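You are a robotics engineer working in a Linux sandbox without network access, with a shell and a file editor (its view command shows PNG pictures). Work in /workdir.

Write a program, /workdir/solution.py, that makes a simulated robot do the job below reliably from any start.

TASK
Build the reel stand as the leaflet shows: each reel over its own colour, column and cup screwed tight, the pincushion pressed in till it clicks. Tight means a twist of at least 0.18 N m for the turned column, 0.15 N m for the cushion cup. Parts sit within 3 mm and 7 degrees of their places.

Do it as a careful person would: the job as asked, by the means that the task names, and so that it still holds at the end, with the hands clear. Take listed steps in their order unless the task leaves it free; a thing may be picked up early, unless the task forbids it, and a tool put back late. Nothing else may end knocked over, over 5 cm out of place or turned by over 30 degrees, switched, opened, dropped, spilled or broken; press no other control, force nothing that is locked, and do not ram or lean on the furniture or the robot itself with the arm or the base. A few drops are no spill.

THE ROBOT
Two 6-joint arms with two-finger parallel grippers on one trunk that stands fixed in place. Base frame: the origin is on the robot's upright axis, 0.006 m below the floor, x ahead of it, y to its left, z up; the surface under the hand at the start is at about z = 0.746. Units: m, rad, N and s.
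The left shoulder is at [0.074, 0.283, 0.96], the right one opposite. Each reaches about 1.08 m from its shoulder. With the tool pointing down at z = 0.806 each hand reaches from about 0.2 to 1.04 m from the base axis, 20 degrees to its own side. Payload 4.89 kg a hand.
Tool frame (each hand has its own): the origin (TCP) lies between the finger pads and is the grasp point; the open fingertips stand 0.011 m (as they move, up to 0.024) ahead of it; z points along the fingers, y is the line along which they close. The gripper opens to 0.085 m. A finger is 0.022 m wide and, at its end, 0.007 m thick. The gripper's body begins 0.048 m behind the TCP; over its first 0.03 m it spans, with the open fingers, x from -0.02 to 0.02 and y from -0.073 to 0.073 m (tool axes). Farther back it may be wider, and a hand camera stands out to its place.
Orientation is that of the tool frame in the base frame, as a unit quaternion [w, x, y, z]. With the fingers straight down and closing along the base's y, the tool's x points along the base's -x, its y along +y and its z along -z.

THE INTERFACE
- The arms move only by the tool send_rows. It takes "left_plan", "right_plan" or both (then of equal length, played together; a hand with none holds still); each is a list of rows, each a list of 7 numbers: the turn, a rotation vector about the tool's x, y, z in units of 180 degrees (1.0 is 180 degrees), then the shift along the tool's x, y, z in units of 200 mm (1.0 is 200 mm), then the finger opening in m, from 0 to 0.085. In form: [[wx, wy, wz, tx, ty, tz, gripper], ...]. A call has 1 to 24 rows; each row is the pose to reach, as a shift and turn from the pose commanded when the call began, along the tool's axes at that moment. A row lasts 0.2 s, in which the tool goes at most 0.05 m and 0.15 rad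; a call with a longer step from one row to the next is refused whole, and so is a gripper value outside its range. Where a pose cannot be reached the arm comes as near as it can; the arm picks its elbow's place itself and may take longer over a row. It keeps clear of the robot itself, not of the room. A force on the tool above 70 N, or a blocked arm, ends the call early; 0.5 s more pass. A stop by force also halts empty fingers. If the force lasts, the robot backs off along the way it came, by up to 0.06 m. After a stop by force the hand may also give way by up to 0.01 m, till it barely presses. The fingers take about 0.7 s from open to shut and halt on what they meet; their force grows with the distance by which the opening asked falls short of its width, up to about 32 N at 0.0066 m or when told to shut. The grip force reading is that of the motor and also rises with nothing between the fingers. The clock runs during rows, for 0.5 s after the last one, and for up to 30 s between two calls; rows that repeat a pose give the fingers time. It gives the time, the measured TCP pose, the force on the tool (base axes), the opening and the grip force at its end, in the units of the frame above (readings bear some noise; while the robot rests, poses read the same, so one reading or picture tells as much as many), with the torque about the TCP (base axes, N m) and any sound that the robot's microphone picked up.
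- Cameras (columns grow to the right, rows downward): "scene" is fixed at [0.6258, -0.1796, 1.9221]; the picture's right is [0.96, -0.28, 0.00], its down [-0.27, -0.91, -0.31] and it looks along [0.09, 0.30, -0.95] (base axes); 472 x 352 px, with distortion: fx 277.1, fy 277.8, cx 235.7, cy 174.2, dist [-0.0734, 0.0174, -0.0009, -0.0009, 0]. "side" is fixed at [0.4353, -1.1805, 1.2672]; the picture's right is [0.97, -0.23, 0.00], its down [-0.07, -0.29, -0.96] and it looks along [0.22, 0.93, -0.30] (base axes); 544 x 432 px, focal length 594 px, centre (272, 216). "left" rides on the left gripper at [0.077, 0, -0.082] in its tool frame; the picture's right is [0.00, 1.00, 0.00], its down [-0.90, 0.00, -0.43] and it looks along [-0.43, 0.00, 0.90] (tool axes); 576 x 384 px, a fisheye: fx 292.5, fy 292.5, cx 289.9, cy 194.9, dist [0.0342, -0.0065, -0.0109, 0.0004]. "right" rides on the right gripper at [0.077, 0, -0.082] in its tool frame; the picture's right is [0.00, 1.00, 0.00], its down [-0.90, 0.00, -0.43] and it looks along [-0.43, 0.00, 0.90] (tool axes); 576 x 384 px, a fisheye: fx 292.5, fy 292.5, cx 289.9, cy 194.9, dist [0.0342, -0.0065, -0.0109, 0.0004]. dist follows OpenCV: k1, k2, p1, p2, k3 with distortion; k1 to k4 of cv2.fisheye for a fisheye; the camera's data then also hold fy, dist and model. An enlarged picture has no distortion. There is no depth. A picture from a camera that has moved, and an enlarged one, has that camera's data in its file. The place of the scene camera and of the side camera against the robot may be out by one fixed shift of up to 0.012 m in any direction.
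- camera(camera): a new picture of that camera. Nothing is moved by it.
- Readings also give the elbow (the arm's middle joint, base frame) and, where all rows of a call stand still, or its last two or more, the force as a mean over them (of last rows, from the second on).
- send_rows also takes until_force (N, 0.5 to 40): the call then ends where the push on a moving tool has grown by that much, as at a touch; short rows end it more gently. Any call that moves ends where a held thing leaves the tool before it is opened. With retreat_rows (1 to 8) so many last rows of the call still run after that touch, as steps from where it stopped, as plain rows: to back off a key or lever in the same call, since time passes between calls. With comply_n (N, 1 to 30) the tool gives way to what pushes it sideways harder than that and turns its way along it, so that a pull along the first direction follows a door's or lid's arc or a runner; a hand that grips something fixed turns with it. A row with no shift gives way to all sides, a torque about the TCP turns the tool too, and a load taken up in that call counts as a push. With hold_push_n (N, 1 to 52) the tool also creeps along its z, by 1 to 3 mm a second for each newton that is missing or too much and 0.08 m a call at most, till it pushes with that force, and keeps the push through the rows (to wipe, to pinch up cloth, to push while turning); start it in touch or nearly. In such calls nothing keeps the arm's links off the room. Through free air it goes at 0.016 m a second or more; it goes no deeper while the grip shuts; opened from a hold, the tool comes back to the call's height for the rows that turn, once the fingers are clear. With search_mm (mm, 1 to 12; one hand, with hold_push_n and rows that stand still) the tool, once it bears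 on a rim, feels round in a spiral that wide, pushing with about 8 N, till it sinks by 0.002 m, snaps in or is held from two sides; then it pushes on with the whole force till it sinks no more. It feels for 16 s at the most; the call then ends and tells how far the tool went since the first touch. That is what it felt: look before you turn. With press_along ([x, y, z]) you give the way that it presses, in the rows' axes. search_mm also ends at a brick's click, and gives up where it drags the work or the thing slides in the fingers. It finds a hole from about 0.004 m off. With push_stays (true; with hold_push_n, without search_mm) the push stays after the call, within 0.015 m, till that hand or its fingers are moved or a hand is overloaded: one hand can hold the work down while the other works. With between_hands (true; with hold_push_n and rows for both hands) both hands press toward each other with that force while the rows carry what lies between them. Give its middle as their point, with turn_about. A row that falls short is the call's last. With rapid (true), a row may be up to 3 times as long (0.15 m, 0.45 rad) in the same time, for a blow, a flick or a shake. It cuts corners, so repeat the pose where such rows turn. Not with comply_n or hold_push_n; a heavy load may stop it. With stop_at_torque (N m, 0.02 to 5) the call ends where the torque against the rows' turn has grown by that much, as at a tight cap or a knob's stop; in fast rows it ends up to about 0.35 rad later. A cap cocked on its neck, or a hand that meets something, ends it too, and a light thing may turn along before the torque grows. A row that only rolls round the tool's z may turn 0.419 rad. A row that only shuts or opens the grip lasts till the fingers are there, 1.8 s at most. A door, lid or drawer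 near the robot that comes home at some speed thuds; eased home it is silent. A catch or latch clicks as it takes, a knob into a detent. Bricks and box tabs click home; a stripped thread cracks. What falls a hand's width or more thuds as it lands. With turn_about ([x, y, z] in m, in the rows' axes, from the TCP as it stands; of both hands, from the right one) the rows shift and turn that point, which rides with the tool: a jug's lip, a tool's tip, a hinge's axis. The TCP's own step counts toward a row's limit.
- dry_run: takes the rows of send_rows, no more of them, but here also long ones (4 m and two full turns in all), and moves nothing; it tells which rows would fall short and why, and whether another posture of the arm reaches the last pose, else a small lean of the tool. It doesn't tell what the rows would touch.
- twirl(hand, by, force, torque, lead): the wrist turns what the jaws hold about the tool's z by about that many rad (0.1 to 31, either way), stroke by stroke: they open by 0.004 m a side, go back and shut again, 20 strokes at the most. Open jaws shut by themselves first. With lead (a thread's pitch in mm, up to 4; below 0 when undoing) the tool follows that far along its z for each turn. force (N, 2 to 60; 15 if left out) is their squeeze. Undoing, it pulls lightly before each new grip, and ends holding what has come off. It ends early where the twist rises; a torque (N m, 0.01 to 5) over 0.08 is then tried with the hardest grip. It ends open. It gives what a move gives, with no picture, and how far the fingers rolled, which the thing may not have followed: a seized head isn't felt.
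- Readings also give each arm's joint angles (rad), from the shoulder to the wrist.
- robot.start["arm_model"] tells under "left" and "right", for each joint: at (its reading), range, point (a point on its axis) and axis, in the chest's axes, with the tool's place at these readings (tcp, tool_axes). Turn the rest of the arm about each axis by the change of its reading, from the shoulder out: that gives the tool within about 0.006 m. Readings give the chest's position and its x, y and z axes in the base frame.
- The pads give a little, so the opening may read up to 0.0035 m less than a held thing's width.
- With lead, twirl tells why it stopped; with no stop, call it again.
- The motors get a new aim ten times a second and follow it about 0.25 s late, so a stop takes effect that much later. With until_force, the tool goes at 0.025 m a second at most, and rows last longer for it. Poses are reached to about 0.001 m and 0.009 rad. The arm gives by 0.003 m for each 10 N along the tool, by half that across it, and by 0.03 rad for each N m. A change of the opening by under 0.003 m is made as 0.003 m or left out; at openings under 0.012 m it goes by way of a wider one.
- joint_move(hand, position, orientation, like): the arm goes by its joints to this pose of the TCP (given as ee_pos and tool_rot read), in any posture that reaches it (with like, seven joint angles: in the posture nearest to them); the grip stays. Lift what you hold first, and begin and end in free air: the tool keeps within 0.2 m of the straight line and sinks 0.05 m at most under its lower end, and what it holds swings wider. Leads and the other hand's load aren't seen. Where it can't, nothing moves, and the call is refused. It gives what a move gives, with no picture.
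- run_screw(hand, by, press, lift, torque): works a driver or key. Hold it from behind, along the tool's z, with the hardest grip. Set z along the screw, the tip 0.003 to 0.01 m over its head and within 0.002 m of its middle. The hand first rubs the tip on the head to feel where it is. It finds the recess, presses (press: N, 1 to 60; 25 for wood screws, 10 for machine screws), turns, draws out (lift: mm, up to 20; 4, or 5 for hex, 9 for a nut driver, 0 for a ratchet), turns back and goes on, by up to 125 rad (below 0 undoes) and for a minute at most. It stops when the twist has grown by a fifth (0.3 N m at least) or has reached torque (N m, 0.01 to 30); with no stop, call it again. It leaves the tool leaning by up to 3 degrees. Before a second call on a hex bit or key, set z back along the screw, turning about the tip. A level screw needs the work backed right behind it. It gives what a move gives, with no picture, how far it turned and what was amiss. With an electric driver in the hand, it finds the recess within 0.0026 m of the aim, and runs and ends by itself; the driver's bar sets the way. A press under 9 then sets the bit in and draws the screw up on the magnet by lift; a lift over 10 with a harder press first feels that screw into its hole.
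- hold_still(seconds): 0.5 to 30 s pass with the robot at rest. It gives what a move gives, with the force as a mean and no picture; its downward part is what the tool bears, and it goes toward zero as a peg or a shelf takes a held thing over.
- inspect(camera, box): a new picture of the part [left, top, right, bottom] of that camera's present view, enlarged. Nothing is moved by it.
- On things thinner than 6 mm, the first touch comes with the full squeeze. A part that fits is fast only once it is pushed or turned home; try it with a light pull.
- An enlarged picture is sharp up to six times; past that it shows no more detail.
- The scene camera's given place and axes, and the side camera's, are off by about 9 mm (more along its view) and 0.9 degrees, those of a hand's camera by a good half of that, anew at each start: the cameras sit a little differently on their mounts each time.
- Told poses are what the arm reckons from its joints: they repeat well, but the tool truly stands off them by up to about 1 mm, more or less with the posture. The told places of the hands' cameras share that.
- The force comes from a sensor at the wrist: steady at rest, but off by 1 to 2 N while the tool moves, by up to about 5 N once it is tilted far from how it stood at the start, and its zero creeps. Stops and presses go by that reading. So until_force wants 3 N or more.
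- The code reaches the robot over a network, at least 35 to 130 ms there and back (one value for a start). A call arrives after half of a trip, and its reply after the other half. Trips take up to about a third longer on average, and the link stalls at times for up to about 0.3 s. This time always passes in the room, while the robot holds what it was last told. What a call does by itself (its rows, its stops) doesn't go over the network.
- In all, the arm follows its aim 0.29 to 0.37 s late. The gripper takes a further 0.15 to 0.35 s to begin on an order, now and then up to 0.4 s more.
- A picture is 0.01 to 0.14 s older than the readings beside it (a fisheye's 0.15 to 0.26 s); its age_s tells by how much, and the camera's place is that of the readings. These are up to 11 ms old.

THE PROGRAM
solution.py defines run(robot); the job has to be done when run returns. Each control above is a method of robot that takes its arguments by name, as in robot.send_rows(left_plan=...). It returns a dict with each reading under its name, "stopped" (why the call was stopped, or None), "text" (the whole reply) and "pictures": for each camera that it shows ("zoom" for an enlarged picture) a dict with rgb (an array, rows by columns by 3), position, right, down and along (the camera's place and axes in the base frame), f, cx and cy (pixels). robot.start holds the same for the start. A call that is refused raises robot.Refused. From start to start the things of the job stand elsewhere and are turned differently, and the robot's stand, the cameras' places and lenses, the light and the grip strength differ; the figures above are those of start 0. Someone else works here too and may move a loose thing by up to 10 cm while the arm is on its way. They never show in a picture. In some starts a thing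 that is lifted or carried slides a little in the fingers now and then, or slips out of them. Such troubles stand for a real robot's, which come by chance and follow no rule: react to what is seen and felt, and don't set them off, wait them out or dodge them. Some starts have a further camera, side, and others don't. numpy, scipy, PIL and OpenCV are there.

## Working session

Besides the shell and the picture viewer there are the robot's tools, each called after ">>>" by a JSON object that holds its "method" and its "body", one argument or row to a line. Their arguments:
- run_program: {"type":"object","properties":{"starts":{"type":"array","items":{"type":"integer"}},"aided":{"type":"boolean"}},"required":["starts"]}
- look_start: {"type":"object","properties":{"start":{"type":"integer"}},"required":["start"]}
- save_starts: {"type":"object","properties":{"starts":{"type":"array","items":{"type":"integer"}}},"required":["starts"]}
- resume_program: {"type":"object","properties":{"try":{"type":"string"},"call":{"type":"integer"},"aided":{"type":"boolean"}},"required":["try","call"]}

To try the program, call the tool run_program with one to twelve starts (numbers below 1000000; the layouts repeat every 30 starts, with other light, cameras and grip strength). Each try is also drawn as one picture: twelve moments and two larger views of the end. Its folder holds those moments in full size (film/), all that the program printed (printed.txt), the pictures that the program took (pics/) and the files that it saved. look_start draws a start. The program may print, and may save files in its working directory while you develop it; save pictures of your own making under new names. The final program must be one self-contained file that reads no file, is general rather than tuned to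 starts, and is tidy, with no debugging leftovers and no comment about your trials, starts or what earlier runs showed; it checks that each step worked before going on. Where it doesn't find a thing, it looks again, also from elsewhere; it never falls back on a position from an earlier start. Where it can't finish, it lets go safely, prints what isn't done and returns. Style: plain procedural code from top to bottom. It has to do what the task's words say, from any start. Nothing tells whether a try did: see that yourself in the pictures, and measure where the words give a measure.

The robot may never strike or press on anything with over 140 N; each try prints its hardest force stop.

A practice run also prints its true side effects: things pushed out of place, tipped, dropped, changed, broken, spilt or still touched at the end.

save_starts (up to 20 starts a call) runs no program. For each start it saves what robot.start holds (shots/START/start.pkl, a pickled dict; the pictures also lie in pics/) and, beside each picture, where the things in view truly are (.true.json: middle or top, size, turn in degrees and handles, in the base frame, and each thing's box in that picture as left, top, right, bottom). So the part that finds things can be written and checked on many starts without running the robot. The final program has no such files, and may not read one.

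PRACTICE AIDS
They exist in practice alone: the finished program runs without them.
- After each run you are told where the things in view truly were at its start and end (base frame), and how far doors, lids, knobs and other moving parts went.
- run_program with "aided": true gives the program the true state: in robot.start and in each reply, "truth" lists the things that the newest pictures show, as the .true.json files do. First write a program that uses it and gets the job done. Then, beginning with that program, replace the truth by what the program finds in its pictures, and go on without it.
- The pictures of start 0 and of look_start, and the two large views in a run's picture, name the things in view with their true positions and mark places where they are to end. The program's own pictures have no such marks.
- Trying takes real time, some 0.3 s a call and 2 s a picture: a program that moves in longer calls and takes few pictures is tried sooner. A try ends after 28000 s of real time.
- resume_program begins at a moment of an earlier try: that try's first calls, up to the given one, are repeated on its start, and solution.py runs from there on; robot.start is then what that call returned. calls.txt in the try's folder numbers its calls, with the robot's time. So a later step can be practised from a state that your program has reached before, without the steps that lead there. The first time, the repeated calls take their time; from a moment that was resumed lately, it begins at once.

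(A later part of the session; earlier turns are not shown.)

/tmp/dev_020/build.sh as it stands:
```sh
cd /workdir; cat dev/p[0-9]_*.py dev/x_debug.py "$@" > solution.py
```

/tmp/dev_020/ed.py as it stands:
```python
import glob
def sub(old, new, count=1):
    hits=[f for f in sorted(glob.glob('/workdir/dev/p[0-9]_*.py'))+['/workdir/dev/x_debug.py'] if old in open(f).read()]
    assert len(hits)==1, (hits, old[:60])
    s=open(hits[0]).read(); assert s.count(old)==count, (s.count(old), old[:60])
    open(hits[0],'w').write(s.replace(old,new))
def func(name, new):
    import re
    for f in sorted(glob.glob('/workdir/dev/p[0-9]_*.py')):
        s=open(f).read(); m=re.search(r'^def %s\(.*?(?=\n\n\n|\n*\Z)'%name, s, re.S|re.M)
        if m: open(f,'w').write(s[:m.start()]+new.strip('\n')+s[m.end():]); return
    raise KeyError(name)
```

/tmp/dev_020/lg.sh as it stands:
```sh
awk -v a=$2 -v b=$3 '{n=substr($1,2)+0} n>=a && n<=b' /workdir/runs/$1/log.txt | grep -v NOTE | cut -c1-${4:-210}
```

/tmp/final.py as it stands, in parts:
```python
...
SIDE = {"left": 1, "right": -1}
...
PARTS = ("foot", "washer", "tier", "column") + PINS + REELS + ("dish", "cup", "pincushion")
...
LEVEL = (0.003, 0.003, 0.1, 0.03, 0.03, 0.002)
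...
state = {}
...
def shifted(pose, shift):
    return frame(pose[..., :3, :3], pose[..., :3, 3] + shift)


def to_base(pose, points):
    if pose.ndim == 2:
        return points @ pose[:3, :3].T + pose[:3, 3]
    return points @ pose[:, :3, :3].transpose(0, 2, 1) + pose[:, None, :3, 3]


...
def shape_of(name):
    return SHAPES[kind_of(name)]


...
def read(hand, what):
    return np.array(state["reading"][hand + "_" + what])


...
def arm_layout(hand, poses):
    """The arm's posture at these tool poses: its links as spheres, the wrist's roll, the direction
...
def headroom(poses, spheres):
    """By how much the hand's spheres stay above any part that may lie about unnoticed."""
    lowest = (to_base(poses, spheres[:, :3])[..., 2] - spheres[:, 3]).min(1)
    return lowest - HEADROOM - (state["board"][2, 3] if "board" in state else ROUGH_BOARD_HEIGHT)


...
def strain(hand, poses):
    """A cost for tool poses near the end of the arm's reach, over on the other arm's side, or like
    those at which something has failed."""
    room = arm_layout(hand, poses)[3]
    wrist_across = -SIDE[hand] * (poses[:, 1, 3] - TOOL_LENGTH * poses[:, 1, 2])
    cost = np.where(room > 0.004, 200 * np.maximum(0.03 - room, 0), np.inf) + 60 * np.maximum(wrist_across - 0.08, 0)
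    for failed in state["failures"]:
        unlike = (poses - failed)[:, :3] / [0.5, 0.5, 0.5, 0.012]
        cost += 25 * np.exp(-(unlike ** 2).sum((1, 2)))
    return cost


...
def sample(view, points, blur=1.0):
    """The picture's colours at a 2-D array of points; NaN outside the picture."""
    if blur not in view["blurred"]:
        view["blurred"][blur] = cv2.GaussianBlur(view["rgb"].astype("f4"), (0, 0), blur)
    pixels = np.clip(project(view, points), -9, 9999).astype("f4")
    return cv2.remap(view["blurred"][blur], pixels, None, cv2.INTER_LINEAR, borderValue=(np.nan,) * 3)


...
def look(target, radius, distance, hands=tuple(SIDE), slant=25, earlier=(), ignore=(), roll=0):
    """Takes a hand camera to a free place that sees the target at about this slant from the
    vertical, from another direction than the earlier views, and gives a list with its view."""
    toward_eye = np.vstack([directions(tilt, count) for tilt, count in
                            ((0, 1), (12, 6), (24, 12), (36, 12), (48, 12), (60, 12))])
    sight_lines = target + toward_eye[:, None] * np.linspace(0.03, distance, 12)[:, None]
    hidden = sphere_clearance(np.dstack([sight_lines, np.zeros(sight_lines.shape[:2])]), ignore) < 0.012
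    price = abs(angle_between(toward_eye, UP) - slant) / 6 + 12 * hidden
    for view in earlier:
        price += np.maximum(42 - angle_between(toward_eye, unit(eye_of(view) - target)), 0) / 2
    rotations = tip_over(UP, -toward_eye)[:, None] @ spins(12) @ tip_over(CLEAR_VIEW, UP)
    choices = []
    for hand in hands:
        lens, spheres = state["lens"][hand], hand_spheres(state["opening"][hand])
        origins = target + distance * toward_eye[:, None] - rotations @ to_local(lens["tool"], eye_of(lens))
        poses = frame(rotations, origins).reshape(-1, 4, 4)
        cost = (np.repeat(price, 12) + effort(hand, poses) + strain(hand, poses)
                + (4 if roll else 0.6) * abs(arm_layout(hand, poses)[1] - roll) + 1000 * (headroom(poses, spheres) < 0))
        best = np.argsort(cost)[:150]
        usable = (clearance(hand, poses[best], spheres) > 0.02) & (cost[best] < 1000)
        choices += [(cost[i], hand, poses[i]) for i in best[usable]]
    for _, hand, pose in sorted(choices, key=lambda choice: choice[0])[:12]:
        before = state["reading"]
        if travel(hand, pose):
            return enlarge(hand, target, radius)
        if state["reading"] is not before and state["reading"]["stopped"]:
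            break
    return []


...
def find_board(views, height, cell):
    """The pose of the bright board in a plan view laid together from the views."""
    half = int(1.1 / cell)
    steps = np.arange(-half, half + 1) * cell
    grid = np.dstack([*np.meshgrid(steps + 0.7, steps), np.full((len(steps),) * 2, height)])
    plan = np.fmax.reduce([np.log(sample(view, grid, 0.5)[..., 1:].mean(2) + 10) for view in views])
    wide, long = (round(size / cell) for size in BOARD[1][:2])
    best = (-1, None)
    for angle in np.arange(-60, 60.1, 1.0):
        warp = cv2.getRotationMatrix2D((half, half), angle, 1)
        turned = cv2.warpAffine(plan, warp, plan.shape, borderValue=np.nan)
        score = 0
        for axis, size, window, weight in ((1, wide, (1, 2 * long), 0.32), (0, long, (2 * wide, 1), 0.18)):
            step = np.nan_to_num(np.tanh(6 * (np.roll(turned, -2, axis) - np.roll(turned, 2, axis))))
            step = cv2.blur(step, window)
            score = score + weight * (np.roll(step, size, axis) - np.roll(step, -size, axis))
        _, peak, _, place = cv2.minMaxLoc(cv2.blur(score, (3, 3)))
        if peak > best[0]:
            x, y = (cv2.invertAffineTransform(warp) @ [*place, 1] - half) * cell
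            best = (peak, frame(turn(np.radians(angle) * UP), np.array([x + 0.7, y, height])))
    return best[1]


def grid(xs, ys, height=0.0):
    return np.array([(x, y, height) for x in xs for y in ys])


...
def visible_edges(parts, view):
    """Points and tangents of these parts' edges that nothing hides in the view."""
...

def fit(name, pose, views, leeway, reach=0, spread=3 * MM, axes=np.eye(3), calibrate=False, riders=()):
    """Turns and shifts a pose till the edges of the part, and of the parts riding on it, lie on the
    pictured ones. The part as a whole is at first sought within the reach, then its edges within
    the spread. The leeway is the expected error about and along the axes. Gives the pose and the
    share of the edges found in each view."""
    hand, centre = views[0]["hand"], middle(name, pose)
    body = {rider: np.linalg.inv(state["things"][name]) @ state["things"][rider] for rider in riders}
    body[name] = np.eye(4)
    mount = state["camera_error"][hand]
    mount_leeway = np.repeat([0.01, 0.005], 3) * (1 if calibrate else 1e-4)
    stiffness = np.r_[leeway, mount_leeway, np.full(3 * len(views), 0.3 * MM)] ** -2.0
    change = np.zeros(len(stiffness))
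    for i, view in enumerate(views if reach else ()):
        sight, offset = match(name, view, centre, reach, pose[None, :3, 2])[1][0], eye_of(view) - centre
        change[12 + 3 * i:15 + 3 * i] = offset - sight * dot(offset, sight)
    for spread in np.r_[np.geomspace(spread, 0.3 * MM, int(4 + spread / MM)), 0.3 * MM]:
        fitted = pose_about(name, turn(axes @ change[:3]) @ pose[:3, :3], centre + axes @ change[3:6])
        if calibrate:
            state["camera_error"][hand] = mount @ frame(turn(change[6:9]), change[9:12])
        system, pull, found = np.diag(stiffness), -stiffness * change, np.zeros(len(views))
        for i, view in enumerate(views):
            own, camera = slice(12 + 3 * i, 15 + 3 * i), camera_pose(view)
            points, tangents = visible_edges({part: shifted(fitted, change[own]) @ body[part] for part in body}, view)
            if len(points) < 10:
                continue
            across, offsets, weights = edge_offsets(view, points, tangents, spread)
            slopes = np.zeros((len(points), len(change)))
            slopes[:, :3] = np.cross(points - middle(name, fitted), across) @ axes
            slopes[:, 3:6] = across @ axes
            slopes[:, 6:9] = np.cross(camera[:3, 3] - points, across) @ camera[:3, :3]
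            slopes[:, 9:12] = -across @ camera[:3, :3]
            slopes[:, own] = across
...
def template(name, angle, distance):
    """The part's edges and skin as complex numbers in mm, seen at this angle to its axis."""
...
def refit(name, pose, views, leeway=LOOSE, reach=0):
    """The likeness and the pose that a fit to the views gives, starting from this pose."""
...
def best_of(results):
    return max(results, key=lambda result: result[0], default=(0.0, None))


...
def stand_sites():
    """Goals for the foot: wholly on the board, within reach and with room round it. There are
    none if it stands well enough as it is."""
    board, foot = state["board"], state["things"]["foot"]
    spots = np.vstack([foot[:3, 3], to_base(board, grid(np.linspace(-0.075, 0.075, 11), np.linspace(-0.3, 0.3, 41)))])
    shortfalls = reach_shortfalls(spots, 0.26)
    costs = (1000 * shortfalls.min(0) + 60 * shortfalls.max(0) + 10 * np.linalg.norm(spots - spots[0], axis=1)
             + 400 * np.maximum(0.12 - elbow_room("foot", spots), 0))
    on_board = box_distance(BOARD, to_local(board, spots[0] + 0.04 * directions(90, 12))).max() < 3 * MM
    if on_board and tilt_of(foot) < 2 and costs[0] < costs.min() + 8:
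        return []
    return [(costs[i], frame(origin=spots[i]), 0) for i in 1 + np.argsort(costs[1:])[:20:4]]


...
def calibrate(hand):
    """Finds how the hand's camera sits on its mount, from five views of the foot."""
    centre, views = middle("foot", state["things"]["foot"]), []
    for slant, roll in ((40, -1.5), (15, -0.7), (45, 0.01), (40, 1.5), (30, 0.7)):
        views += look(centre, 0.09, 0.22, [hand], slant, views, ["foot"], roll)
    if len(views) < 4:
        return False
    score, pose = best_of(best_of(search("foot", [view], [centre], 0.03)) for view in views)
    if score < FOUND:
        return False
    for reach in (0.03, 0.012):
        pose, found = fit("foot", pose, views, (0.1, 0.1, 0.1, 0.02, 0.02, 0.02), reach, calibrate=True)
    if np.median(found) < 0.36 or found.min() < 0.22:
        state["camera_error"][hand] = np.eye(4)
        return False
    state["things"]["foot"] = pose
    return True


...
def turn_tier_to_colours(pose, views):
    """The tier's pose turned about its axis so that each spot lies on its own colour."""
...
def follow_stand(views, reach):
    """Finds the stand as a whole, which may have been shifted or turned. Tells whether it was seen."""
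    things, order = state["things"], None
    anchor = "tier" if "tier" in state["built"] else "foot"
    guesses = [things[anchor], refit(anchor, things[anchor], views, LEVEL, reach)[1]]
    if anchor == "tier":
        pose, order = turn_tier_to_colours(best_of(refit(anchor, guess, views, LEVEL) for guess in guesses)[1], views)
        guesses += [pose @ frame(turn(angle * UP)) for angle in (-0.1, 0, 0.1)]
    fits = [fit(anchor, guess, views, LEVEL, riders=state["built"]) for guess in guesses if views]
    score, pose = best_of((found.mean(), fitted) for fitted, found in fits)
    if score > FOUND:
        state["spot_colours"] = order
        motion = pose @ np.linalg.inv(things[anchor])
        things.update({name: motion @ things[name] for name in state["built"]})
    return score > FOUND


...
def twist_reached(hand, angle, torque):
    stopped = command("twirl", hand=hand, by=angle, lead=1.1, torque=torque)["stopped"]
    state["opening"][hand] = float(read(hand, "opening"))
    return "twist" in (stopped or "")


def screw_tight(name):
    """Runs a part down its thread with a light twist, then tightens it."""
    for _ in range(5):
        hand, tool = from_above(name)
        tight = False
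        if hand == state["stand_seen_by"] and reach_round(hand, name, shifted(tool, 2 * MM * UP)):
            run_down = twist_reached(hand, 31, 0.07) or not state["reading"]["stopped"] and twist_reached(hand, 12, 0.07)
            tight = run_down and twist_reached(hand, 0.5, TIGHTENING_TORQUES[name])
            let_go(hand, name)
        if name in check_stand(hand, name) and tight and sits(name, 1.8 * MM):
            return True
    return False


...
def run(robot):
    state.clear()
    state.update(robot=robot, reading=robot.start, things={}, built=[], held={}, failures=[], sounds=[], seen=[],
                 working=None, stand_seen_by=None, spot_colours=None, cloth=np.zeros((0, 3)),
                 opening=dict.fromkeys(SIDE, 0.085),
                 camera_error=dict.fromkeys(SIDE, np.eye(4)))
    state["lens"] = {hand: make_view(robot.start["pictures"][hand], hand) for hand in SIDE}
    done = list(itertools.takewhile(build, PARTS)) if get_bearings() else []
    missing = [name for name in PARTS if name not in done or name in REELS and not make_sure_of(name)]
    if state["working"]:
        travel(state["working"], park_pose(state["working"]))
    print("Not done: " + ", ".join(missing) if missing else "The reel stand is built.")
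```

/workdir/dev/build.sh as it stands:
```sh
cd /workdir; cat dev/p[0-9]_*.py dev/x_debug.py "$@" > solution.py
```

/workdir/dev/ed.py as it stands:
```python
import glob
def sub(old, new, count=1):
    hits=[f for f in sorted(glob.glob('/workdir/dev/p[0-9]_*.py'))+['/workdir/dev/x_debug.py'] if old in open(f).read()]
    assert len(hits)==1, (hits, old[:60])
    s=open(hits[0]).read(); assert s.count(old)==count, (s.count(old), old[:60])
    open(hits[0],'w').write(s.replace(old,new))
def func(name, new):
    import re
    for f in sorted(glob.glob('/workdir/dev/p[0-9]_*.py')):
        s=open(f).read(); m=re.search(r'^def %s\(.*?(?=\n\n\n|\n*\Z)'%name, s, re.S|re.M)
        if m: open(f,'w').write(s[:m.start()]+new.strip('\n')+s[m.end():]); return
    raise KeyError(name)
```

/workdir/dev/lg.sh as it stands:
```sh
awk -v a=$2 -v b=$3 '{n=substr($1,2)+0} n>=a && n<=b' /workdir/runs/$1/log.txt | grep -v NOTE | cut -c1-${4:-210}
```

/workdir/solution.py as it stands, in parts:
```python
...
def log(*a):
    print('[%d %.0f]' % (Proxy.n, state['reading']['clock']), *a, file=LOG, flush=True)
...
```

```bash
cd /workdir; python3 - <<'E'
exec(open('/workdir/dev/ed.py').read())
sub('''    grid = np.dstack([*np.meshgrid(steps + 0.7, steps), np.full((len(steps),) * 2, height)])
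    plan = np.fmax.reduce([np.log(sample(view, grid, 0.5)''','''    plane = np.dstack([*np.meshgrid(steps + 0.7, steps), np.full((len(steps),) * 2, height)])
    plan = np.fmax.reduce([np.log(sample(view, plane, 0.5)''')
sub('axes=np.eye(3), calibrate=False, riders=()):','axes=np.eye(3), with_mount=False, riders=()):')
sub('(1 if calibrate else 1e-4)','(1 if with_mount else 1e-4)')
sub('        if calibrate:\n','        if with_mount:\n')
sub('reach, calibrate=True)','reach, with_mount=True)')
sub('''    the spread. The leeway is the expected error about and along the axes. Gives the pose and the
    share of the edges found in each view."""''','''    the spread. The leeway is the expected error about and along the axes. With the mount, the camera's
    place on the hand is fitted too. Gives the pose and the share of the edges found in each view."""''')
sub('''    cost = np.where(room > 0.004, 200 * np.maximum(0.03 - room, 0), np.inf) + 60 * np.maximum(wrist_across - 0.08, 0)
''','''    cost = np.where(room > 0.004, 200 * np.maximum(0.03 - room, 0), np.inf)
    cost += 60 * np.maximum(wrist_across - 0.08, 0)
''')
sub('''                + (4 if roll else 0.6) * abs(arm_layout(hand, poses)[1] - roll) + 1000 * (headroom(poses, spheres) < 0))
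''','''                + (4 if roll else 0.6) * abs(arm_layout(hand, poses)[1] - roll)
                + 1000 * (headroom(poses, spheres) < 0))
''')
sub('''            points, tangents = visible_edges({part: shifted(fitted, change[own]) @ body[part] for part in body}, view)
''','''            parts = {part: shifted(fitted, change[own]) @ body[part] for part in body}
            points, tangents = visible_edges(parts, view)
''')
sub('''    spots = np.vstack([foot[:3, 3], to_base(board, grid(np.linspace(-0.075, 0.075, 11), np.linspace(-0.3, 0.3, 41)))])
''','''    sites = to_base(board, grid(np.linspace(-0.075, 0.075, 11), np.linspace(-0.3, 0.3, 41)))
    spots = np.vstack([foot[:3, 3], sites])
''')
sub('''        pose, order = turn_tier_to_colours(best_of(refit(anchor, guess, views, LEVEL) for guess in guesses)[1], views)
''','''        _, pose = best_of(refit(anchor, guess, views, LEVEL) for guess in guesses)
        pose, order = turn_tier_to_colours(pose, views)
''')
sub('''            run_down = twist_reached(hand, 31, 0.07) or not state["reading"]["stopped"] and twist_reached(hand, 12, 0.07)
''','''            run_down = twist_reached(hand, 31, 0.07)
            if not state["reading"]["stopped"]:
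                run_down = twist_reached(hand, 12, 0.07)
''')
sub('''                 opening=dict.fromkeys(SIDE, 0.085),
                 camera_error=dict.fromkeys(SIDE, np.eye(4)))''','''                 opening=dict.fromkeys(SIDE, 0.085), camera_error=dict.fromkeys(SIDE, np.eye(4)))''')
import glob
fs=sorted(glob.glob('/workdir/dev/p[0-9]_*.py'))
for f in fs:
    s=open(f).read().strip('\n')+('\n\n\n' if f!=fs[-1] else '\n')
    open(f,'w').write(s)
E
cat dev/p[0-9]_*.py > /tmp/final.py; grep -n "calibrate=" dev/*.py /tmp/c1.py | head; python3 - <<'E'
exec(open('/tmp/final.py').read())
for n in PARTS:
    for a in range(0,181,5):
        for k in (1,3,5,int(0.7/shape_of(n)['size'])):
            if k<=int(0.7/shape_of(n)['size']):
                try: template(n,a,1/k)
                except Exception as e: print(n,a,k,e)
print('ok')
E
bash dev/build.sh; wc -l solution.py
```

```text
dev/x_exp.py:28:    pose, q = fit('foot', pose, vs, 8 * MM, FLAT, calibrate=True)
ok
1665 solution.py
```

>>> {"method": "run_program", "body": {
  "starts": [182,185,189,190,209,195,197,198,200,202,205,208],
  "aided": true
}}

```text
start 182: the program ran to its end; ended at 1244 s after 473 calls; force stops 0; side effects: none; picture: runs/023_start182/film.png
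truly, at the start (base frame, m): iron foot middle [0.616, 0.08, 0.778], turned -133.0 degrees; brass washer middle [0.755, 0.224, 0.747], turned -115.0 degrees; reel tier middle [0.704, 0.511, 0.754], turned 103.0 degrees; button dish middle [0.604, 0.365, 0.749], turned -131.0 degrees; reel pin middle [0.805, -0.088, 0.771], turned -87.0 degrees; cotton reel middle [0.763, -0.217, 0.759], turned -97.0 degrees; reel pin middle [0.855, -0.085, 0.771], turned -87.0 degrees; cotton reel middle [0.932, -0.136, 0.749], turned 83.0 degrees; reel pin middle [0.808, -0.138, 0.771], turned -87.0 degrees; cotton reel middle [0.728, -0.164, 0.759], turned -32.0 degrees; reel pin middle [0.858, -0.135, 0.771], turned -87.0 degrees; cotton reel middle [0.846, -0.044, 0.759], turned 94.0 degrees; turned column middle [0.586, 0.27, 0.751], turned -124.0 degrees; cushion cup middle [0.559, 0.48, 0.75], turned 173.0 degrees; velvet pincushion middle [0.711, -0.428, 0.75], turned 149.0 degrees; grey work board middle [0.751, 0.064, 0.743], turned -87.0 degrees
truly, at the end (base frame, m): iron foot middle [0.674, 0.09, 0.778], turned -133.0 degrees; brass washer middle [0.674, 0.089, 0.769], turned -130.0 degrees; reel tier middle [0.675, 0.09, 0.787], turned 60.0 degrees; button dish middle [0.674, 0.09, 0.874], turned -168.0 degrees; reel pin middle [0.688, 0.039, 0.803], turned -12.0 degrees; cotton reel middle [0.688, 0.039, 0.805], turned -7.0 degrees; reel pin middle [0.661, 0.14, 0.803], turned -57.0 degrees; cotton reel middle [0.724, 0.102, 0.805], turned 57.0 degrees; reel pin middle [0.724, 0.103, 0.803], turned -148.0 degrees; cotton reel middle [0.66, 0.14, 0.805], turned 13.0 degrees; reel pin middle [0.624, 0.076, 0.803], turned -71.0 degrees; cotton reel middle [0.624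, 0.076, 0.805], turned 154.0 degrees; turned column middle [0.674, 0.09, 0.841], turned -21.0 degrees; cushion cup middle [0.674, 0.09, 0.89], turned 127.0 degrees; velvet pincushion middle [0.674, 0.09, 0.917], turned 106.0 degrees
The reel stand is built.
STOP:the held thing left the tool@467

start 185: the program ran to its end; ended at 1310 s after 520 calls; force stops 0; side effects: none; picture: runs/023_start185/film.png
truly, at the start (base frame, m): iron foot middle [0.703, -0.084, 0.793], turned 70.0 degrees; brass washer middle [0.834, 0.151, 0.761], turned -54.0 degrees; reel tier middle [0.887, 0.27, 0.771], turned -98.0 degrees; button dish middle [0.749, 0.387, 0.763], turned -61.0 degrees; reel pin middle [0.831, -0.192, 0.786], turned -98.0 degrees; cotton reel middle [0.749, -0.388, 0.774], turned -40.0 degrees; reel pin middle [0.88, -0.198, 0.786], turned -98.0 degrees; cotton reel middle [0.643, -0.339, 0.774], turned 5.0 degrees; reel pin middle [0.824, -0.241, 0.786], turned -98.0 degrees; cotton reel middle [0.593, -0.394, 0.762], turned 81.0 degrees; reel pin middle [0.874, -0.248, 0.786], turned -98.0 degrees; cotton reel middle [0.946, -0.276, 0.764], turned 100.0 degrees; turned column middle [0.942, -0.181, 0.76], turned -16.0 degrees; cushion cup middle [0.674, 0.314, 0.765], turned -47.0 degrees; velvet pincushion middle [0.8, -0.316, 0.775], turned 35.0 degrees; grey work board middle [0.807, -0.032, 0.758], turned -98.0 degrees
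truly, at the end (base frame, m): iron foot middle [0.703, -0.084, 0.793], turned 70.0 degrees; brass washer middle [0.703, -0.084, 0.783], turned -84.0 degrees; reel tier middle [0.704, -0.084, 0.802], turned -120.0 degrees; button dish middle [0.703, -0.084, 0.888], turned -102.0 degrees; reel pin middle [0.753, -0.071, 0.818], turned -82.0 degrees; cotton reel middle [0.69, -0.035, 0.82], turned 50.0 degrees; reel pin middle [0.653, -0.097, 0.818], turned -97.0 degrees; cotton reel middle [0.653, -0.097, 0.82], turned 34.0 degrees; reel pin middle [0.691, -0.034, 0.818], turned -37.0 degrees; cotton reel middle [0.717, -0.135, 0.82], turned 93.0 degrees; reel pin middle [0.717, -0.135, 0.818], turned -23.0 degrees; cotton reel middle [0.753, -0.071, 0.82], turned -34.0 degrees; turned column middle [0.703, -0.084, 0.856], turned -42.0 degrees; cushion cup middle [0.703, -0.084, 0.905], turned -93.0 degrees; velvet pincushion middle [0.703, -0.084, 0.932], turned 51.0 degrees
The reel stand is built.
STOP:the held thing left the tool@96; lowerfail tier@96; lost tier@97; lowerfail tier@97; movefail tier@99; STOP:the held thing left the tool@211; lowerfail first pin@211; lost first pin@212; lowerfail first pin@212; movefail first pin@214; STOP:the held thing left the tool@514

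start 189: the program ran to its end; ended at 1317 s after 498 calls; force stops 0; side effects: none; picture: runs/023_start189/film.png
truly, at the start (base frame, m): iron foot middle [0.781, 0.295, 0.792], turned 101.0 degrees; brass washer middle [0.714, 0.41, 0.761], turned -83.0 degrees; reel tier middle [0.722, 0.576, 0.771], turned -77.0 degrees; button dish middle [0.489, 0.617, 0.753], turned -66.0 degrees; reel pin middle [0.832, 0.125, 0.785], turned -77.0 degrees; cotton reel middle [0.962, 0.048, 0.761], turned -79.0 degrees; reel pin middle [0.881, 0.136, 0.785], turned -77.0 degrees; cotton reel middle [0.883, 0.037, 0.774], turned -5.0 degrees; reel pin middle [0.843, 0.076, 0.785], turned -77.0 degrees; cotton reel middle [0.836, -0.102, 0.774], turned 113.0 degrees; reel pin middle [0.892, 0.087, 0.785], turned -77.0 degrees; cotton reel middle [0.775, -0.111, 0.774], turned 135.0 degrees; turned column middle [0.926, 0.197, 0.766], turned -89.0 degrees; cushion cup middle [0.672, 0.69, 0.765], turned -74.0 degrees; velvet pincushion middle [0.661, -0.088, 0.767], turned 106.0 degrees; grey work board middle [0.753, 0.265, 0.758], turned -77.0 degrees
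truly, at the end (base frame, m): iron foot middle [0.694, 0.191, 0.792], turned 85.0 degrees; brass washer middle [0.694, 0.191, 0.783], turned -97.0 degrees; reel tier middle [0.694, 0.191, 0.802], turned -118.0 degrees; button dish middle [0.693, 0.191, 0.888], turned -134.0 degrees; reel pin middle [0.709, 0.141, 0.817], turned -124.0 degrees; cotton reel middle [0.679, 0.241, 0.82], turned 94.0 degrees; reel pin middle [0.679, 0.241, 0.817], turned -110.0 degrees; cotton reel middle [0.644, 0.176, 0.82], turned 40.0 degrees; reel pin middle [0.743, 0.206, 0.817], turned -62.0 degrees; cotton reel middle [0.709, 0.142, 0.82], turned 83.0 degrees; reel pin middle [0.644, 0.176, 0.817], turned -80.0 degrees; cotton reel middle [0.743, 0.205, 0.82], turned -165.0 degrees; turned column middle [0.694, 0.191, 0.855], turned -31.0 degrees; cushion cup middle [0.694, 0.191, 0.904], turned -136.0 degrees; velvet pincushion middle [0.694, 0.191, 0.931], turned 116.0 degrees
The reel stand is built.
slid third pin 4 1@232; movefail dish@398; STOP:the held thing left the tool@492

start 190: the program ran to its end; ended at 1176 s after 451 calls; force stops 0; side effects: none; picture: runs/023_start190/film.png
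truly, at the start (base frame, m): iron foot middle [0.755, 0.086, 0.793], turned 151.0 degrees; brass washer middle [0.678, -0.044, 0.762], turned -40.0 degrees; reel tier middle [0.872, 0.345, 0.771], turned -102.0 degrees; button dish middle [0.74, 0.356, 0.764], turned -125.0 degrees; reel pin middle [0.78, -0.11, 0.786], turned -102.0 degrees; cotton reel middle [0.682, -0.283, 0.774], turned 2.0 degrees; reel pin middle [0.829, -0.121, 0.786], turned -102.0 degrees; cotton reel middle [0.548, -0.243, 0.764], turned 101.0 degrees; reel pin middle [0.769, -0.159, 0.786], turned -102.0 degrees; cotton reel middle [0.708, -0.355, 0.774], turned -158.0 degrees; reel pin middle [0.818, -0.17, 0.786], turned -102.0 degrees; cotton reel middle [0.628, -0.29, 0.774], turned -145.0 degrees; turned column middle [0.814, 0.194, 0.771], turned -171.0 degrees; cushion cup middle [0.761, 0.501, 0.765], turned 127.0 degrees; velvet pincushion middle [0.768, -0.221, 0.775], turned 151.0 degrees; grey work board middle [0.768, 0.051, 0.758], turned -102.0 degrees
truly, at the end (base frame, m): iron foot middle [0.714, 0.078, 0.793], turned 151.0 degrees; brass washer middle [0.714, 0.078, 0.784], turned -26.0 degrees; reel tier middle [0.715, 0.079, 0.802], turned -120.0 degrees; button dish middle [0.715, 0.079, 0.889], turned -140.0 degrees; reel pin middle [0.765, 0.092, 0.818], turned -41.0 degrees; cotton reel middle [0.701, 0.128, 0.82], turned 92.0 degrees; reel pin middle [0.664, 0.065, 0.818], turned -88.0 degrees; cotton reel middle [0.664, 0.065, 0.82], turned 145.0 degrees; reel pin middle [0.701, 0.129, 0.818], turned -42.0 degrees; cotton reel middle [0.728, 0.029, 0.82], turned -68.0 degrees; reel pin middle [0.728, 0.029, 0.818], turned -26.0 degrees; cotton reel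 middle [0.765, 0.092, 0.82], turned -115.0 degrees; turned column middle [0.714, 0.078, 0.856], turned 29.0 degrees; cushion cup middle [0.714, 0.078, 0.905], turned 70.0 degrees; velvet pincushion middle [0.714, 0.078, 0.932], turned -179.0 degrees
The reel stand is built.
STOP:the held thing left the tool@445

start 209: the program ran to its end; ended at 1326 s after 507 calls; force stops 0; side effects: none; picture: runs/023_start209/film.png
truly, at the start (base frame, m): iron foot middle [0.493, 0.116, 0.785], turned 67.0 degrees; brass washer middle [0.731, 0.246, 0.755], turned 103.0 degrees; reel tier middle [0.796, 0.405, 0.765], turned 76.0 degrees; button dish middle [0.611, 0.381, 0.757], turned 49.0 degrees; reel pin middle [0.637, -0.088, 0.78], turned -105.0 degrees; cotton reel middle [0.552, -0.229, 0.768], turned -154.0 degrees; reel pin middle [0.685, -0.101, 0.78], turned -105.0 degrees; cotton reel middle [0.403, -0.319, 0.762], turned 91.0 degrees; reel pin middle [0.624, -0.137, 0.78], turned -105.0 degrees; cotton reel middle [0.58, -0.382, 0.756], turned -14.0 degrees; reel pin middle [0.673, -0.149, 0.78], turned -105.0 degrees; cotton reel middle [0.734, -0.209, 0.756], turned 72.0 degrees; turned column middle [0.822, 0.198, 0.759], turned 5.0 degrees; cushion cup middle [0.687, 0.516, 0.759], turned 136.0 degrees; velvet pincushion middle [0.508, -0.312, 0.769], turned -19.0 degrees; folded blue top middle [0.758, -0.435, 0.78], turned -103.0 degrees
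truly, at the end (base frame, m): iron foot middle [0.559, 0.092, 0.787], turned 21.0 degrees; brass washer middle [0.56, 0.092, 0.777], turned 82.0 degrees; reel tier middle [0.56, 0.092, 0.796], turned 45.0 degrees; button dish middle [0.558, 0.092, 0.882], turned 11.0 degrees; reel pin middle [0.611, 0.092, 0.812], turned -91.0 degrees; cotton reel middle [0.56, 0.04, 0.814], turned -79.0 degrees; reel pin middle [0.507, 0.093, 0.812], turned -90.0 degrees; cotton reel middle [0.611, 0.092, 0.814], turned 32.0 degrees; reel pin middle [0.559, 0.144, 0.812], turned -91.0 degrees; cotton reel middle [0.559, 0.144, 0.814], turned 89.0 degrees; reel pin middle [0.56, 0.04, 0.812], turned -15.0 degrees; cotton reel middle [0.507, 0.093, 0.814], turned 139.0 degrees; turned column middle [0.559, 0.092, 0.85], turned 156.0 degrees; cushion cup middle [0.559, 0.092, 0.899], turned 73.0 degrees; velvet pincushion middle [0.559, 0.092, 0.926], turned 26.0 degrees
The reel stand is built.
movefail washer@85

start 195: the program ran to its end; ended at 1237 s after 475 calls; force stops 0; side effects: none; picture: runs/023_start195/film.png
truly, at the start (base frame, m): iron foot middle [0.818, -0.11, 0.778], turned 138.0 degrees; brass washer middle [0.649, 0.133, 0.745], turned 77.0 degrees; reel tier middle [0.845, 0.294, 0.757], turned -79.0 degrees; button dish middle [0.705, 0.318, 0.749], turned 82.0 degrees; reel pin middle [0.822, -0.231, 0.772], turned -92.0 degrees; cotton reel middle [0.764, -0.254, 0.76], turned -143.0 degrees; reel pin middle [0.872, -0.233, 0.772], turned -92.0 degrees; cotton reel middle [0.84, -0.403, 0.76], turned -80.0 degrees; reel pin middle [0.821, -0.281, 0.772], turned -92.0 degrees; cotton reel middle [0.623, -0.291, 0.75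], turned -175.0 degrees; reel pin middle [0.871, -0.283, 0.772], turned -92.0 degrees; cotton reel middle [0.629, -0.182, 0.75], turned -25.0 degrees; turned column middle [0.909, 0.069, 0.756], turned -135.0 degrees; cushion cup middle [0.619, 0.291, 0.751], turned -3.0 degrees; velvet pincushion middle [0.564, -0.457, 0.751], turned 76.0 degrees; grey work board middle [0.782, -0.075, 0.744], turned -92.0 degrees
truly, at the end (base frame, m): iron foot middle [0.754, -0.043, 0.778], turned 138.0 degrees; brass washer middle [0.753, -0.043, 0.769], turned 94.0 degrees; reel tier middle [0.754, -0.043, 0.788], turned -105.0 degrees; button dish middle [0.754, -0.043, 0.874], turned 36.0 degrees; reel pin middle [0.728, 0.002, 0.803], turned -137.0 degrees; cotton reel middle [0.728, 0.002, 0.806], turned -173.0 degrees; reel pin middle [0.78, -0.088, 0.803], turned -136.0 degrees; cotton reel middle [0.708, -0.069, 0.806], turned -50.0 degrees; reel pin middle [0.709, -0.069, 0.803], turned -61.0 degrees; cotton reel middle [0.78, -0.088, 0.806], turned 155.0 degrees; reel pin middle [0.799, -0.017, 0.803], turned -61.0 degrees; cotton reel middle [0.799, -0.017, 0.806], turned 5.0 degrees; turned column middle [0.754, -0.043, 0.842], turned 162.0 degrees; cushion cup middle [0.754, -0.043, 0.891], turned -54.0 degrees; velvet pincushion middle [0.754, -0.043, 0.917], turned 105.0 degrees
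The reel stand is built.
movefail dish@356; STOP:the held thing left the tool@469

start 197: the program ran to its end; ended at 1152 s after 446 calls; force stops 0; side effects: none; picture: runs/023_start197/film.png
truly, at the start (base frame, m): iron foot middle [0.657, 0.204, 0.778], turned -54.0 degrees; brass washer middle [0.841, 0.24, 0.746], turned -30.0 degrees; reel tier middle [0.695, 0.586, 0.756], turned -144.0 degrees; button dish middle [0.476, 0.536, 0.738], turned -140.0 degrees; reel pin middle [0.834, 0.037, 0.771], turned -76.0 degrees; cotton reel middle [0.743, 0.05, 0.759], turned -168.0 degrees; reel pin middle [0.882, 0.049, 0.771], turned -76.0 degrees; cotton reel middle [0.718, -0.205, 0.759], turned -119.0 degrees; reel pin middle [0.846, -0.012, 0.771], turned -76.0 degrees; cotton reel middle [0.805, -0.19, 0.759], turned 103.0 degrees; reel pin middle [0.895, 0.001, 0.771], turned -76.0 degrees; cotton reel middle [0.734, -0.12, 0.759], turned 15.0 degrees; turned column middle [0.681, 0.331, 0.756], turned -68.0 degrees; cushion cup middle [0.651, 0.403, 0.76], turned -12.0 degrees; velvet pincushion middle [0.867, -0.077, 0.76], turned 47.0 degrees; grey work board middle [0.752, 0.176, 0.743], turned -76.0 degrees
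truly, at the end (base frame, m): iron foot middle [0.676, 0.171, 0.778], turned -68.0 degrees; brass washer middle [0.676, 0.171, 0.768], turned -33.0 degrees; reel tier middle [0.675, 0.17, 0.787], turned 180.0 degrees; button dish middle [0.676, 0.17, 0.873], turned 175.0 degrees; reel pin middle [0.712, 0.207, 0.803], turned -46.0 degrees; cotton reel middle [0.638, 0.133, 0.805], turned -122.0 degrees; reel pin middle [0.638, 0.133, 0.803], turned -77.0 degrees; cotton reel middle [0.712, 0.133, 0.805], turned -29.0 degrees; reel pin middle [0.639, 0.207, 0.803], turned -76.0 degrees; cotton reel middle [0.711, 0.207, 0.805], turned 74.0 degrees; reel pin middle [0.712, 0.133, 0.803], turned 31.0 degrees; cotton reel middle [0.638, 0.206, 0.805], turned 60.0 degrees; turned column middle [0.676, 0.171, 0.841], turned 175.0 degrees; cushion cup middle [0.676, 0.171, 0.89], turned -36.0 degrees; velvet pincushion middle [0.676, 0.171, 0.917], turned 62.0 degrees
The reel stand is built.
movefail washer@76

start 198: the program ran to its end; ended at 1279 s after 472 calls; force stops 0; side effects: none; picture: runs/023_start198/film.png
truly, at the start (base frame, m): iron foot middle [0.754, 0.116, 0.78], turned -48.0 degrees; brass washer middle [0.925, 0.147, 0.749], turned -132.0 degrees; reel tier middle [0.859, 0.445, 0.758], turned 166.0 degrees; button dish middle [0.741, 0.313, 0.751], turned -9.0 degrees; reel pin middle [0.826, -0.081, 0.773], turned -94.0 degrees; cotton reel middle [0.716, -0.045, 0.761], turned -103.0 degrees; reel pin middle [0.876, -0.084, 0.773], turned -94.0 degrees; cotton reel middle [0.765, -0.105, 0.761], turned 122.0 degrees; reel pin middle [0.823, -0.131, 0.773], turned -94.0 degrees; cotton reel middle [0.603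, -0.289, 0.749], turned -88.0 degrees; reel pin middle [0.873, -0.134, 0.773], turned -94.0 degrees; cotton reel middle [0.661, -0.208, 0.761], turned -9.0 degrees; turned column middle [0.793, 0.23, 0.758], turned -121.0 degrees; cushion cup middle [0.644, 0.366, 0.752], turned -144.0 degrees; velvet pincushion middle [0.575, 0.004, 0.752], turned 121.0 degrees; grey work board middle [0.792, 0.077, 0.745], turned -94.0 degrees
truly, at the end (base frame, m): iron foot middle [0.717, 0.099, 0.78], turned -54.0 degrees; brass washer middle [0.716, 0.099, 0.771], turned -153.0 degrees; reel tier middle [0.717, 0.099, 0.789], turned 129.0 degrees; button dish middle [0.717, 0.099, 0.876], turned 172.0 degrees; reel pin middle [0.711, 0.047, 0.805], turned -40.0 degrees; cotton reel middle [0.769, 0.094, 0.807], turned -107.0 degrees; reel pin middle [0.722, 0.151, 0.805], turned -21.0 degrees; cotton reel middle [0.722, 0.15, 0.807], turned -168.0 degrees; reel pin middle [0.769, 0.094, 0.805], turned -82.0 degrees; cotton reel middle [0.666, 0.104, 0.807], turned 15.0 degrees; reel pin middle [0.665, 0.105, 0.805], turned -71.0 degrees; cotton reel middle [0.711, 0.048, 0.807], turned 61.0 degrees; turned column middle [0.717, 0.099, 0.843], turned 141.0 degrees; cushion cup middle [0.717, 0.099, 0.892], turned 151.0 degrees; velvet pincushion middle [0.717, 0.099, 0.919], turned -37.0 degrees
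The reel stand is built.
STOP:the held thing left the tool@466

start 200: the program ran to its end; ended at 1214 s after 462 calls; force stops 0; side effects: none; picture: runs/023_start200/film.png
truly, at the start (base frame, m): iron foot middle [0.854, -0.055, 0.793], turned 42.0 degrees; brass washer middle [0.802, 0.073, 0.762], turned 8.0 degrees; reel tier middle [0.897, 0.225, 0.771], turned 78.0 degrees; button dish middle [0.732, 0.213, 0.764], turned -87.0 degrees; reel pin middle [0.842, -0.276, 0.786], turned -95.0 degrees; cotton reel middle [0.675, -0.274, 0.774], turned 64.0 degrees; reel pin middle [0.891, -0.28, 0.786], turned -95.0 degrees; cotton reel middle [0.751, -0.467, 0.774], turned 177.0 degrees; reel pin middle [0.837, -0.325, 0.786], turned -95.0 degrees; cotton reel middle [0.728, -0.272, 0.774], turned -48.0 degrees; reel pin middle [0.887, -0.33, 0.786], turned -95.0 degrees; cotton reel middle [0.662, -0.39, 0.774], turned -5.0 degrees; turned column middle [0.886, 0.072, 0.771], turned 119.0 degrees; cushion cup middle [0.759, 0.333, 0.765], turned 18.0 degrees; velvet pincushion middle [0.69, -0.545, 0.765], turned 53.0 degrees; grey work board middle [0.811, -0.117, 0.758], turned -95.0 degrees
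truly, at the end (base frame, m): iron foot middle [0.742, -0.05, 0.793], turned 55.0 degrees; brass washer middle [0.741, -0.051, 0.784], turned 9.0 degrees; reel tier middle [0.742, -0.05, 0.802], turned 60.0 degrees; button dish middle [0.741, -0.051, 0.888], turned -105.0 degrees; reel pin middle [0.792, -0.037, 0.818], turned -90.0 degrees; cotton reel middle [0.756, -0.1, 0.82], turned 4.0 degrees; reel pin middle [0.692, -0.064, 0.818], turned -68.0 degrees; cotton reel middle [0.792, -0.037, 0.82], turned -153.0 degrees; reel pin middle [0.729, 0.0, 0.818], turned -6.0 degrees; cotton reel middle [0.728, -0.001, 0.82], turned 27.0 degrees; reel pin middle [0.755, -0.1, 0.818], turned -4.0 degrees; cotton reel middle [0.691, -0.065, 0.82], turned 41.0 degrees; turned column middle [0.742, -0.05, 0.856], turned 67.0 degrees; cushion cup middle [0.742, -0.05, 0.905], turned -24.0 degrees; velvet pincushion middle [0.742, -0.05, 0.932], turned 98.0 degrees
The reel stand is built.
slid washer 4 0@90; slid first pin 12 0@180; movefail red reel@330

start 202: the program ran to its end; ended at 1116 s after 428 calls; force stops 0; side effects: none; picture: runs/023_start202/film.png
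truly, at the start (base frame, m): iron foot middle [0.657, -0.055, 0.782], turned -111.0 degrees; brass washer middle [0.708, 0.081, 0.751], turned 14.0 degrees; reel tier middle [0.839, 0.338, 0.76], turned -75.0 degrees; button dish middle [0.794, 0.181, 0.753], turned 90.0 degrees; reel pin middle [0.773, -0.213, 0.775], turned -95.0 degrees; cotton reel middle [0.551, -0.375, 0.751], turned -97.0 degrees; reel pin middle [0.823, -0.218, 0.775], turned -95.0 degrees; cotton reel middle [0.727, -0.241, 0.763], turned 81.0 degrees; reel pin middle [0.768, -0.263, 0.775], turned -95.0 degrees; cotton reel middle [0.66, -0.226, 0.763], turned -10.0 degrees; reel pin middle [0.818, -0.268, 0.775], turned -95.0 degrees; cotton reel middle [0.666, -0.468, 0.763], turned 72.0 degrees; turned column middle [0.798, -0.167, 0.76], turned 151.0 degrees; cushion cup middle [0.672, 0.269, 0.764], turned 163.0 degrees; velvet pincushion middle [0.586, -0.294, 0.764], turned -76.0 degrees; grey work board middle [0.742, -0.055, 0.747], turned -95.0 degrees
truly, at the end (base frame, m): iron foot middle [0.657, -0.055, 0.782], turned -112.0 degrees; brass washer middle [0.657, -0.055, 0.773], turned 44.0 degrees; reel tier middle [0.657, -0.056, 0.791], turned -105.0 degrees; button dish middle [0.657, -0.055, 0.878], turned 66.0 degrees; reel pin middle [0.683, -0.1, 0.807], turned -139.0 degrees; cotton reel middle [0.63, -0.011, 0.809], turned -71.0 degrees; reel pin middle [0.631, -0.011, 0.807], turned -139.0 degrees; cotton reel middle [0.612, -0.082, 0.809], turned 81.0 degrees; reel pin middle [0.702, -0.03, 0.807], turned -78.0 degrees; cotton reel middle [0.683, -0.1, 0.809], turned -70.0 degrees; reel pin middle [0.612, -0.081, 0.807], turned -81.0 degrees; cotton reel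 middle [0.701, -0.03, 0.809], turned 102.0 degrees; turned column middle [0.657, -0.055, 0.845], turned 27.0 degrees; cushion cup middle [0.657, -0.055, 0.894], turned 117.0 degrees; velvet pincushion middle [0.657, -0.055, 0.921], turned -60.0 degrees
The reel stand is built.

start 205: the program ran to its end; ended at 1170 s after 438 calls; force stops 0; side effects: none; picture: runs/023_start205/film.png
truly, at the start (base frame, m): iron foot middle [0.694, 0.078, 0.795], turned 80.0 degrees; brass washer middle [0.677, 0.193, 0.764], turned 139.0 degrees; reel tier middle [0.906, 0.38, 0.774], turned 168.0 degrees; button dish middle [0.785, 0.459, 0.756], turned 81.0 degrees; reel pin middle [0.788, -0.167, 0.788], turned -101.0 degrees; cotton reel middle [0.729, -0.283, 0.777], turned 154.0 degrees; reel pin middle [0.837, -0.176, 0.788], turned -101.0 degrees; cotton reel middle [0.825, -0.285, 0.777], turned 65.0 degrees; reel pin middle [0.778, -0.216, 0.788], turned -101.0 degrees; cotton reel middle [0.743, -0.447, 0.771], turned -170.0 degrees; reel pin middle [0.827, -0.226, 0.788], turned -101.0 degrees; cotton reel middle [0.706, -0.364, 0.777], turned 74.0 degrees; turned column middle [0.9, 0.131, 0.773], turned -160.0 degrees; cushion cup middle [0.947, 0.21, 0.778], turned 71.0 degrees; velvet pincushion middle [0.726, -0.136, 0.777], turned 125.0 degrees; grey work board middle [0.774, -0.006, 0.761], turned -101.0 degrees
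truly, at the end (base frame, m): iron foot middle [0.71, 0.052, 0.795], turned 80.0 degrees; brass washer middle [0.71, 0.052, 0.786], turned 124.0 degrees; reel tier middle [0.71, 0.053, 0.805], turned 150.0 degrees; button dish middle [0.71, 0.052, 0.891], turned 1.0 degrees; reel pin middle [0.724, 0.003, 0.82], turned -26.0 degrees; cotton reel middle [0.76, 0.066, 0.823], turned 168.0 degrees; reel pin middle [0.697, 0.102, 0.82], turned -25.0 degrees; cotton reel middle [0.697, 0.102, 0.823], turned 155.0 degrees; reel pin middle [0.76, 0.066, 0.82], turned -70.0 degrees; cotton reel middle [0.661, 0.038, 0.823], turned -35.0 degrees; reel pin middle [0.661, 0.038, 0.82], turned -72.0 degrees; cotton reel middle [0.724, 0.003, 0.823], turned 163.0 degrees; turned column middle [0.71, 0.052, 0.859], turned 158.0 degrees; cushion cup middle [0.71, 0.052, 0.907], turned 42.0 degrees; velvet pincushion middle [0.71, 0.052, 0.934], turned 139.0 degrees
The reel stand is built.
STOP:the held thing left the tool@432

start 208: the program ran to its end; ended at 1163 s after 433 calls; force stops 0; side effects: none; picture: runs/023_start208/film.png
truly, at the start (base frame, m): iron foot middle [0.723, 0.002, 0.785], turned 42.0 degrees; brass washer middle [0.8, 0.182, 0.754], turned 91.0 degrees; reel tier middle [0.813, 0.428, 0.763], turned -176.0 degrees; button dish middle [0.723, 0.229, 0.756], turned -5.0 degrees; reel pin middle [0.87, -0.151, 0.778], turned -87.0 degrees; cotton reel middle [0.816, -0.449, 0.754], turned 178.0 degrees; reel pin middle [0.92, -0.148, 0.778], turned -87.0 degrees; cotton reel middle [0.923, -0.263, 0.766], turned -43.0 degrees; reel pin middle [0.873, -0.201, 0.778], turned -87.0 degrees; cotton reel middle [0.797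, -0.228, 0.766], turned -142.0 degrees; reel pin middle [0.923, -0.198, 0.778], turned -87.0 degrees; cotton reel middle [0.688, -0.405, 0.756], turned -37.0 degrees; turned column middle [0.899, -0.114, 0.763], turned -171.0 degrees; cushion cup middle [0.648, 0.271, 0.757], turned 71.0 degrees; velvet pincushion middle [0.678, -0.305, 0.761], turned -60.0 degrees; grey work board middle [0.817, 0.002, 0.75], turned -87.0 degrees
truly, at the end (base frame, m): iron foot middle [0.723, 0.002, 0.785], turned 42.0 degrees; brass washer middle [0.724, 0.001, 0.776], turned 76.0 degrees; reel tier middle [0.724, 0.002, 0.794], turned 150.0 degrees; button dish middle [0.723, 0.002, 0.881], turned -39.0 degrees; reel pin middle [0.774, 0.015, 0.81], turned -72.0 degrees; cotton reel middle [0.774, 0.015, 0.812], turned 90.0 degrees; reel pin middle [0.674, -0.012, 0.81], turned -74.0 degrees; cotton reel middle [0.71, 0.051, 0.812], turned 32.0 degrees; reel pin middle [0.71, 0.052, 0.81], turned -28.0 degrees; cotton reel middle [0.674, -0.013, 0.812], turned -112.0 degrees; reel pin middle [0.738, -0.049, 0.81], turned -27.0 degrees; cotton reel middle [0.738, -0.049, 0.812], turned 53.0 degrees; turned column middle [0.723, 0.002, 0.848], turned 36.0 degrees; cushion cup middle [0.723, 0.002, 0.897], turned 28.0 degrees; velvet pincushion middle [0.723, 0.002, 0.924], turned -44.0 degrees
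The reel stand is built.
STOP:the held thing left the tool@427
```

```bash
cd /workdir; bash dev/lg.sh 023_start189 392 412 170; echo; bash dev/lg.sh 023_start209 78 98 170; echo; bash dev/lg.sh 023_start195 350 370 170; echo;  bash dev/lg.sh 023_start197 70 90 170; echo; bash dev/lg.sh 023_start200 324 344 170
```

```text
[395 984]       send_ 7 p [489.  616.4 768.5] F [-0.1 -0.9  1. ] o 0.0683  
[395 984]   reach True ['0.77'] [-0.2 -0.4  0.2]
[402 998] stock missing [] new dish[-18  47]T0
[406 1007] stand left 65: 00 67 63 58 62 53 72 red reel off [-0.2  0.7 -0.4] at [679. 241. 819.] err [ 0.1  0.3 -0.8] tilt 0.4/180 moved [ 0.1 -0.   0.2]
[410 1018] examine dish left 0.70 at [466. 686. 753.] err [-0.5  0.3 -0.3] tilt 0.1/0
[410 1018] move dish left pitch 0 lean 0 pad [-0. -5.] to [693.4 190.6 881.1] T0 entry 0.014

[78 224] stand left 71: 69 foot off  at [559.  92. 787.] err [ 0.1 -0.3 -0.4] tilt 0.2/0 moved [ 0.2 -0.4  0.8]
[82 230] examine washer left 0.69 at [731. 246. 755.] err [-0.1 -0.3  0.1] tilt 0.1/0
[82 230] move washer left pitch 0 lean 0 pad [ 0. -3.] to [559.1  91.9 773.1] T0 entry 0.049
[85 237]   reach False ['0.03'] [-0.8  0.4 49.9]
[89 242] stock missing [] new wash[-4 22]T1
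[93 250] stand left 63: 63 foot off  at [559.  92. 787.] err [ 0.1 -0.2 -0.3] tilt 0.2/0 moved [0.1 0.1 0.1]
[97 256] examine washer left 0.69 at [652. 297. 755.] err [ 0.1 -0.   0.4] tilt 0.3/0
[97 256] move washer left pitch 0 lean 0 pad [-0. -3.] to [559.2  91.9 773.2] T0 entry 0.049

[353 866] examine dish left 0.63 at [706. 318. 749.] err [ 0.6 -0.2 -0.1] tilt 0.1/0
[353 866] move dish left pitch 0 lean 0 pad [ 0. -3.] to [753.7 -43.3 867.8] T0 entry 0.014
[356 872]   reach False ['0.05'] [ 0.6 -0.5 50.5]
[360 877] stock missing [] new dish[-6 31]T0
[364 887] stand left 63: 00 63 58 69 59 51 74 red reel off [-0.7  0.3 -0.1] at [728.   1. 806.] err [-0.2 -0.7 -0.2] tilt 0.4/0 moved [ 0.  -0.  -0.2]
[368 898] examine dish left 0.68 at [734. 236. 749.] err [0.1 0.3 0.2] tilt 0.3/0
[368 898] move dish left pitch 0 lean 0 pad [-0. -5.] to [753.7 -43.4 867.7] T0 entry 0.014

[73 184] examine washer left 0.79 at [841. 240. 746.] err [ 0.4 -0.1  0.4] tilt 0.3/0
[73 184] move washer left pitch 0 lean 0 pad [-0. -3.] to [675.3 170.8 764.1] T0 entry 0.049
[76 190]   reach False ['0.03'] [ 0.4  0.5 49.9]
[80 197] stock missing [] new wash[7 8]T2
[84 205] stand left 67: 66 foot off  at [675. 171. 778.] err [-0.5 -0.3 -0.3] tilt 0.1/0 moved [ 0.2 -0.   0.1]
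[88 210] examine washer left 0.76 at [799. 271. 746.] err [ 0.  -0.2  0.4] tilt 0.1/0
[88 210] move washer left pitch 0 lean 0 pad [ 0. -3.] to [675.5 170.7 764.2] T0 entry 0.049

[324 795] stand right 61: 00 58 55 56 65 76 50 yellow reel off [-0.2 -0.3 -0.1] at [792. -38. 819.] err [ 0.2 -0.9 -0.7] tilt 0.3/0 moved [ 0.2 -0.1 -0. ]
[324 795] BUILD real 1360 red reel
[328 806] examine red reel right 0.71 at [ 675. -275.  774.] err [ 0.  -1.  -0.2] tilt 0.2/0
[328 806] move red reel right pitch 0 lean 0 pad [-0. -7.] to [ 755.8 -101.   803. ] T0 entry 0.042
[330 813]   reach False ['0.06'] [-0.   0.1 50.2]
[334 818] stock missing [] new red [ -7 -20]T1
[338 828] stand right 61: 00 59 53 50 74 72 44 yellow reel off [-0.2 -0.   0.1] at [792. -38. 820.] err [-0.2 -0.8 -0.5] tilt 0.2/0 moved [-0.3 -0.2  0.1]
[342 838] examine red reel right 0.72 at [ 722. -312.  774.] err [-0.3 -0.8  0.2] tilt 0.1/0
[342 838] move red reel right pitch 0 lean 0 pad [-0. -7.] to [ 755.4 -101.1  803. ] T0 entry 0.042
```

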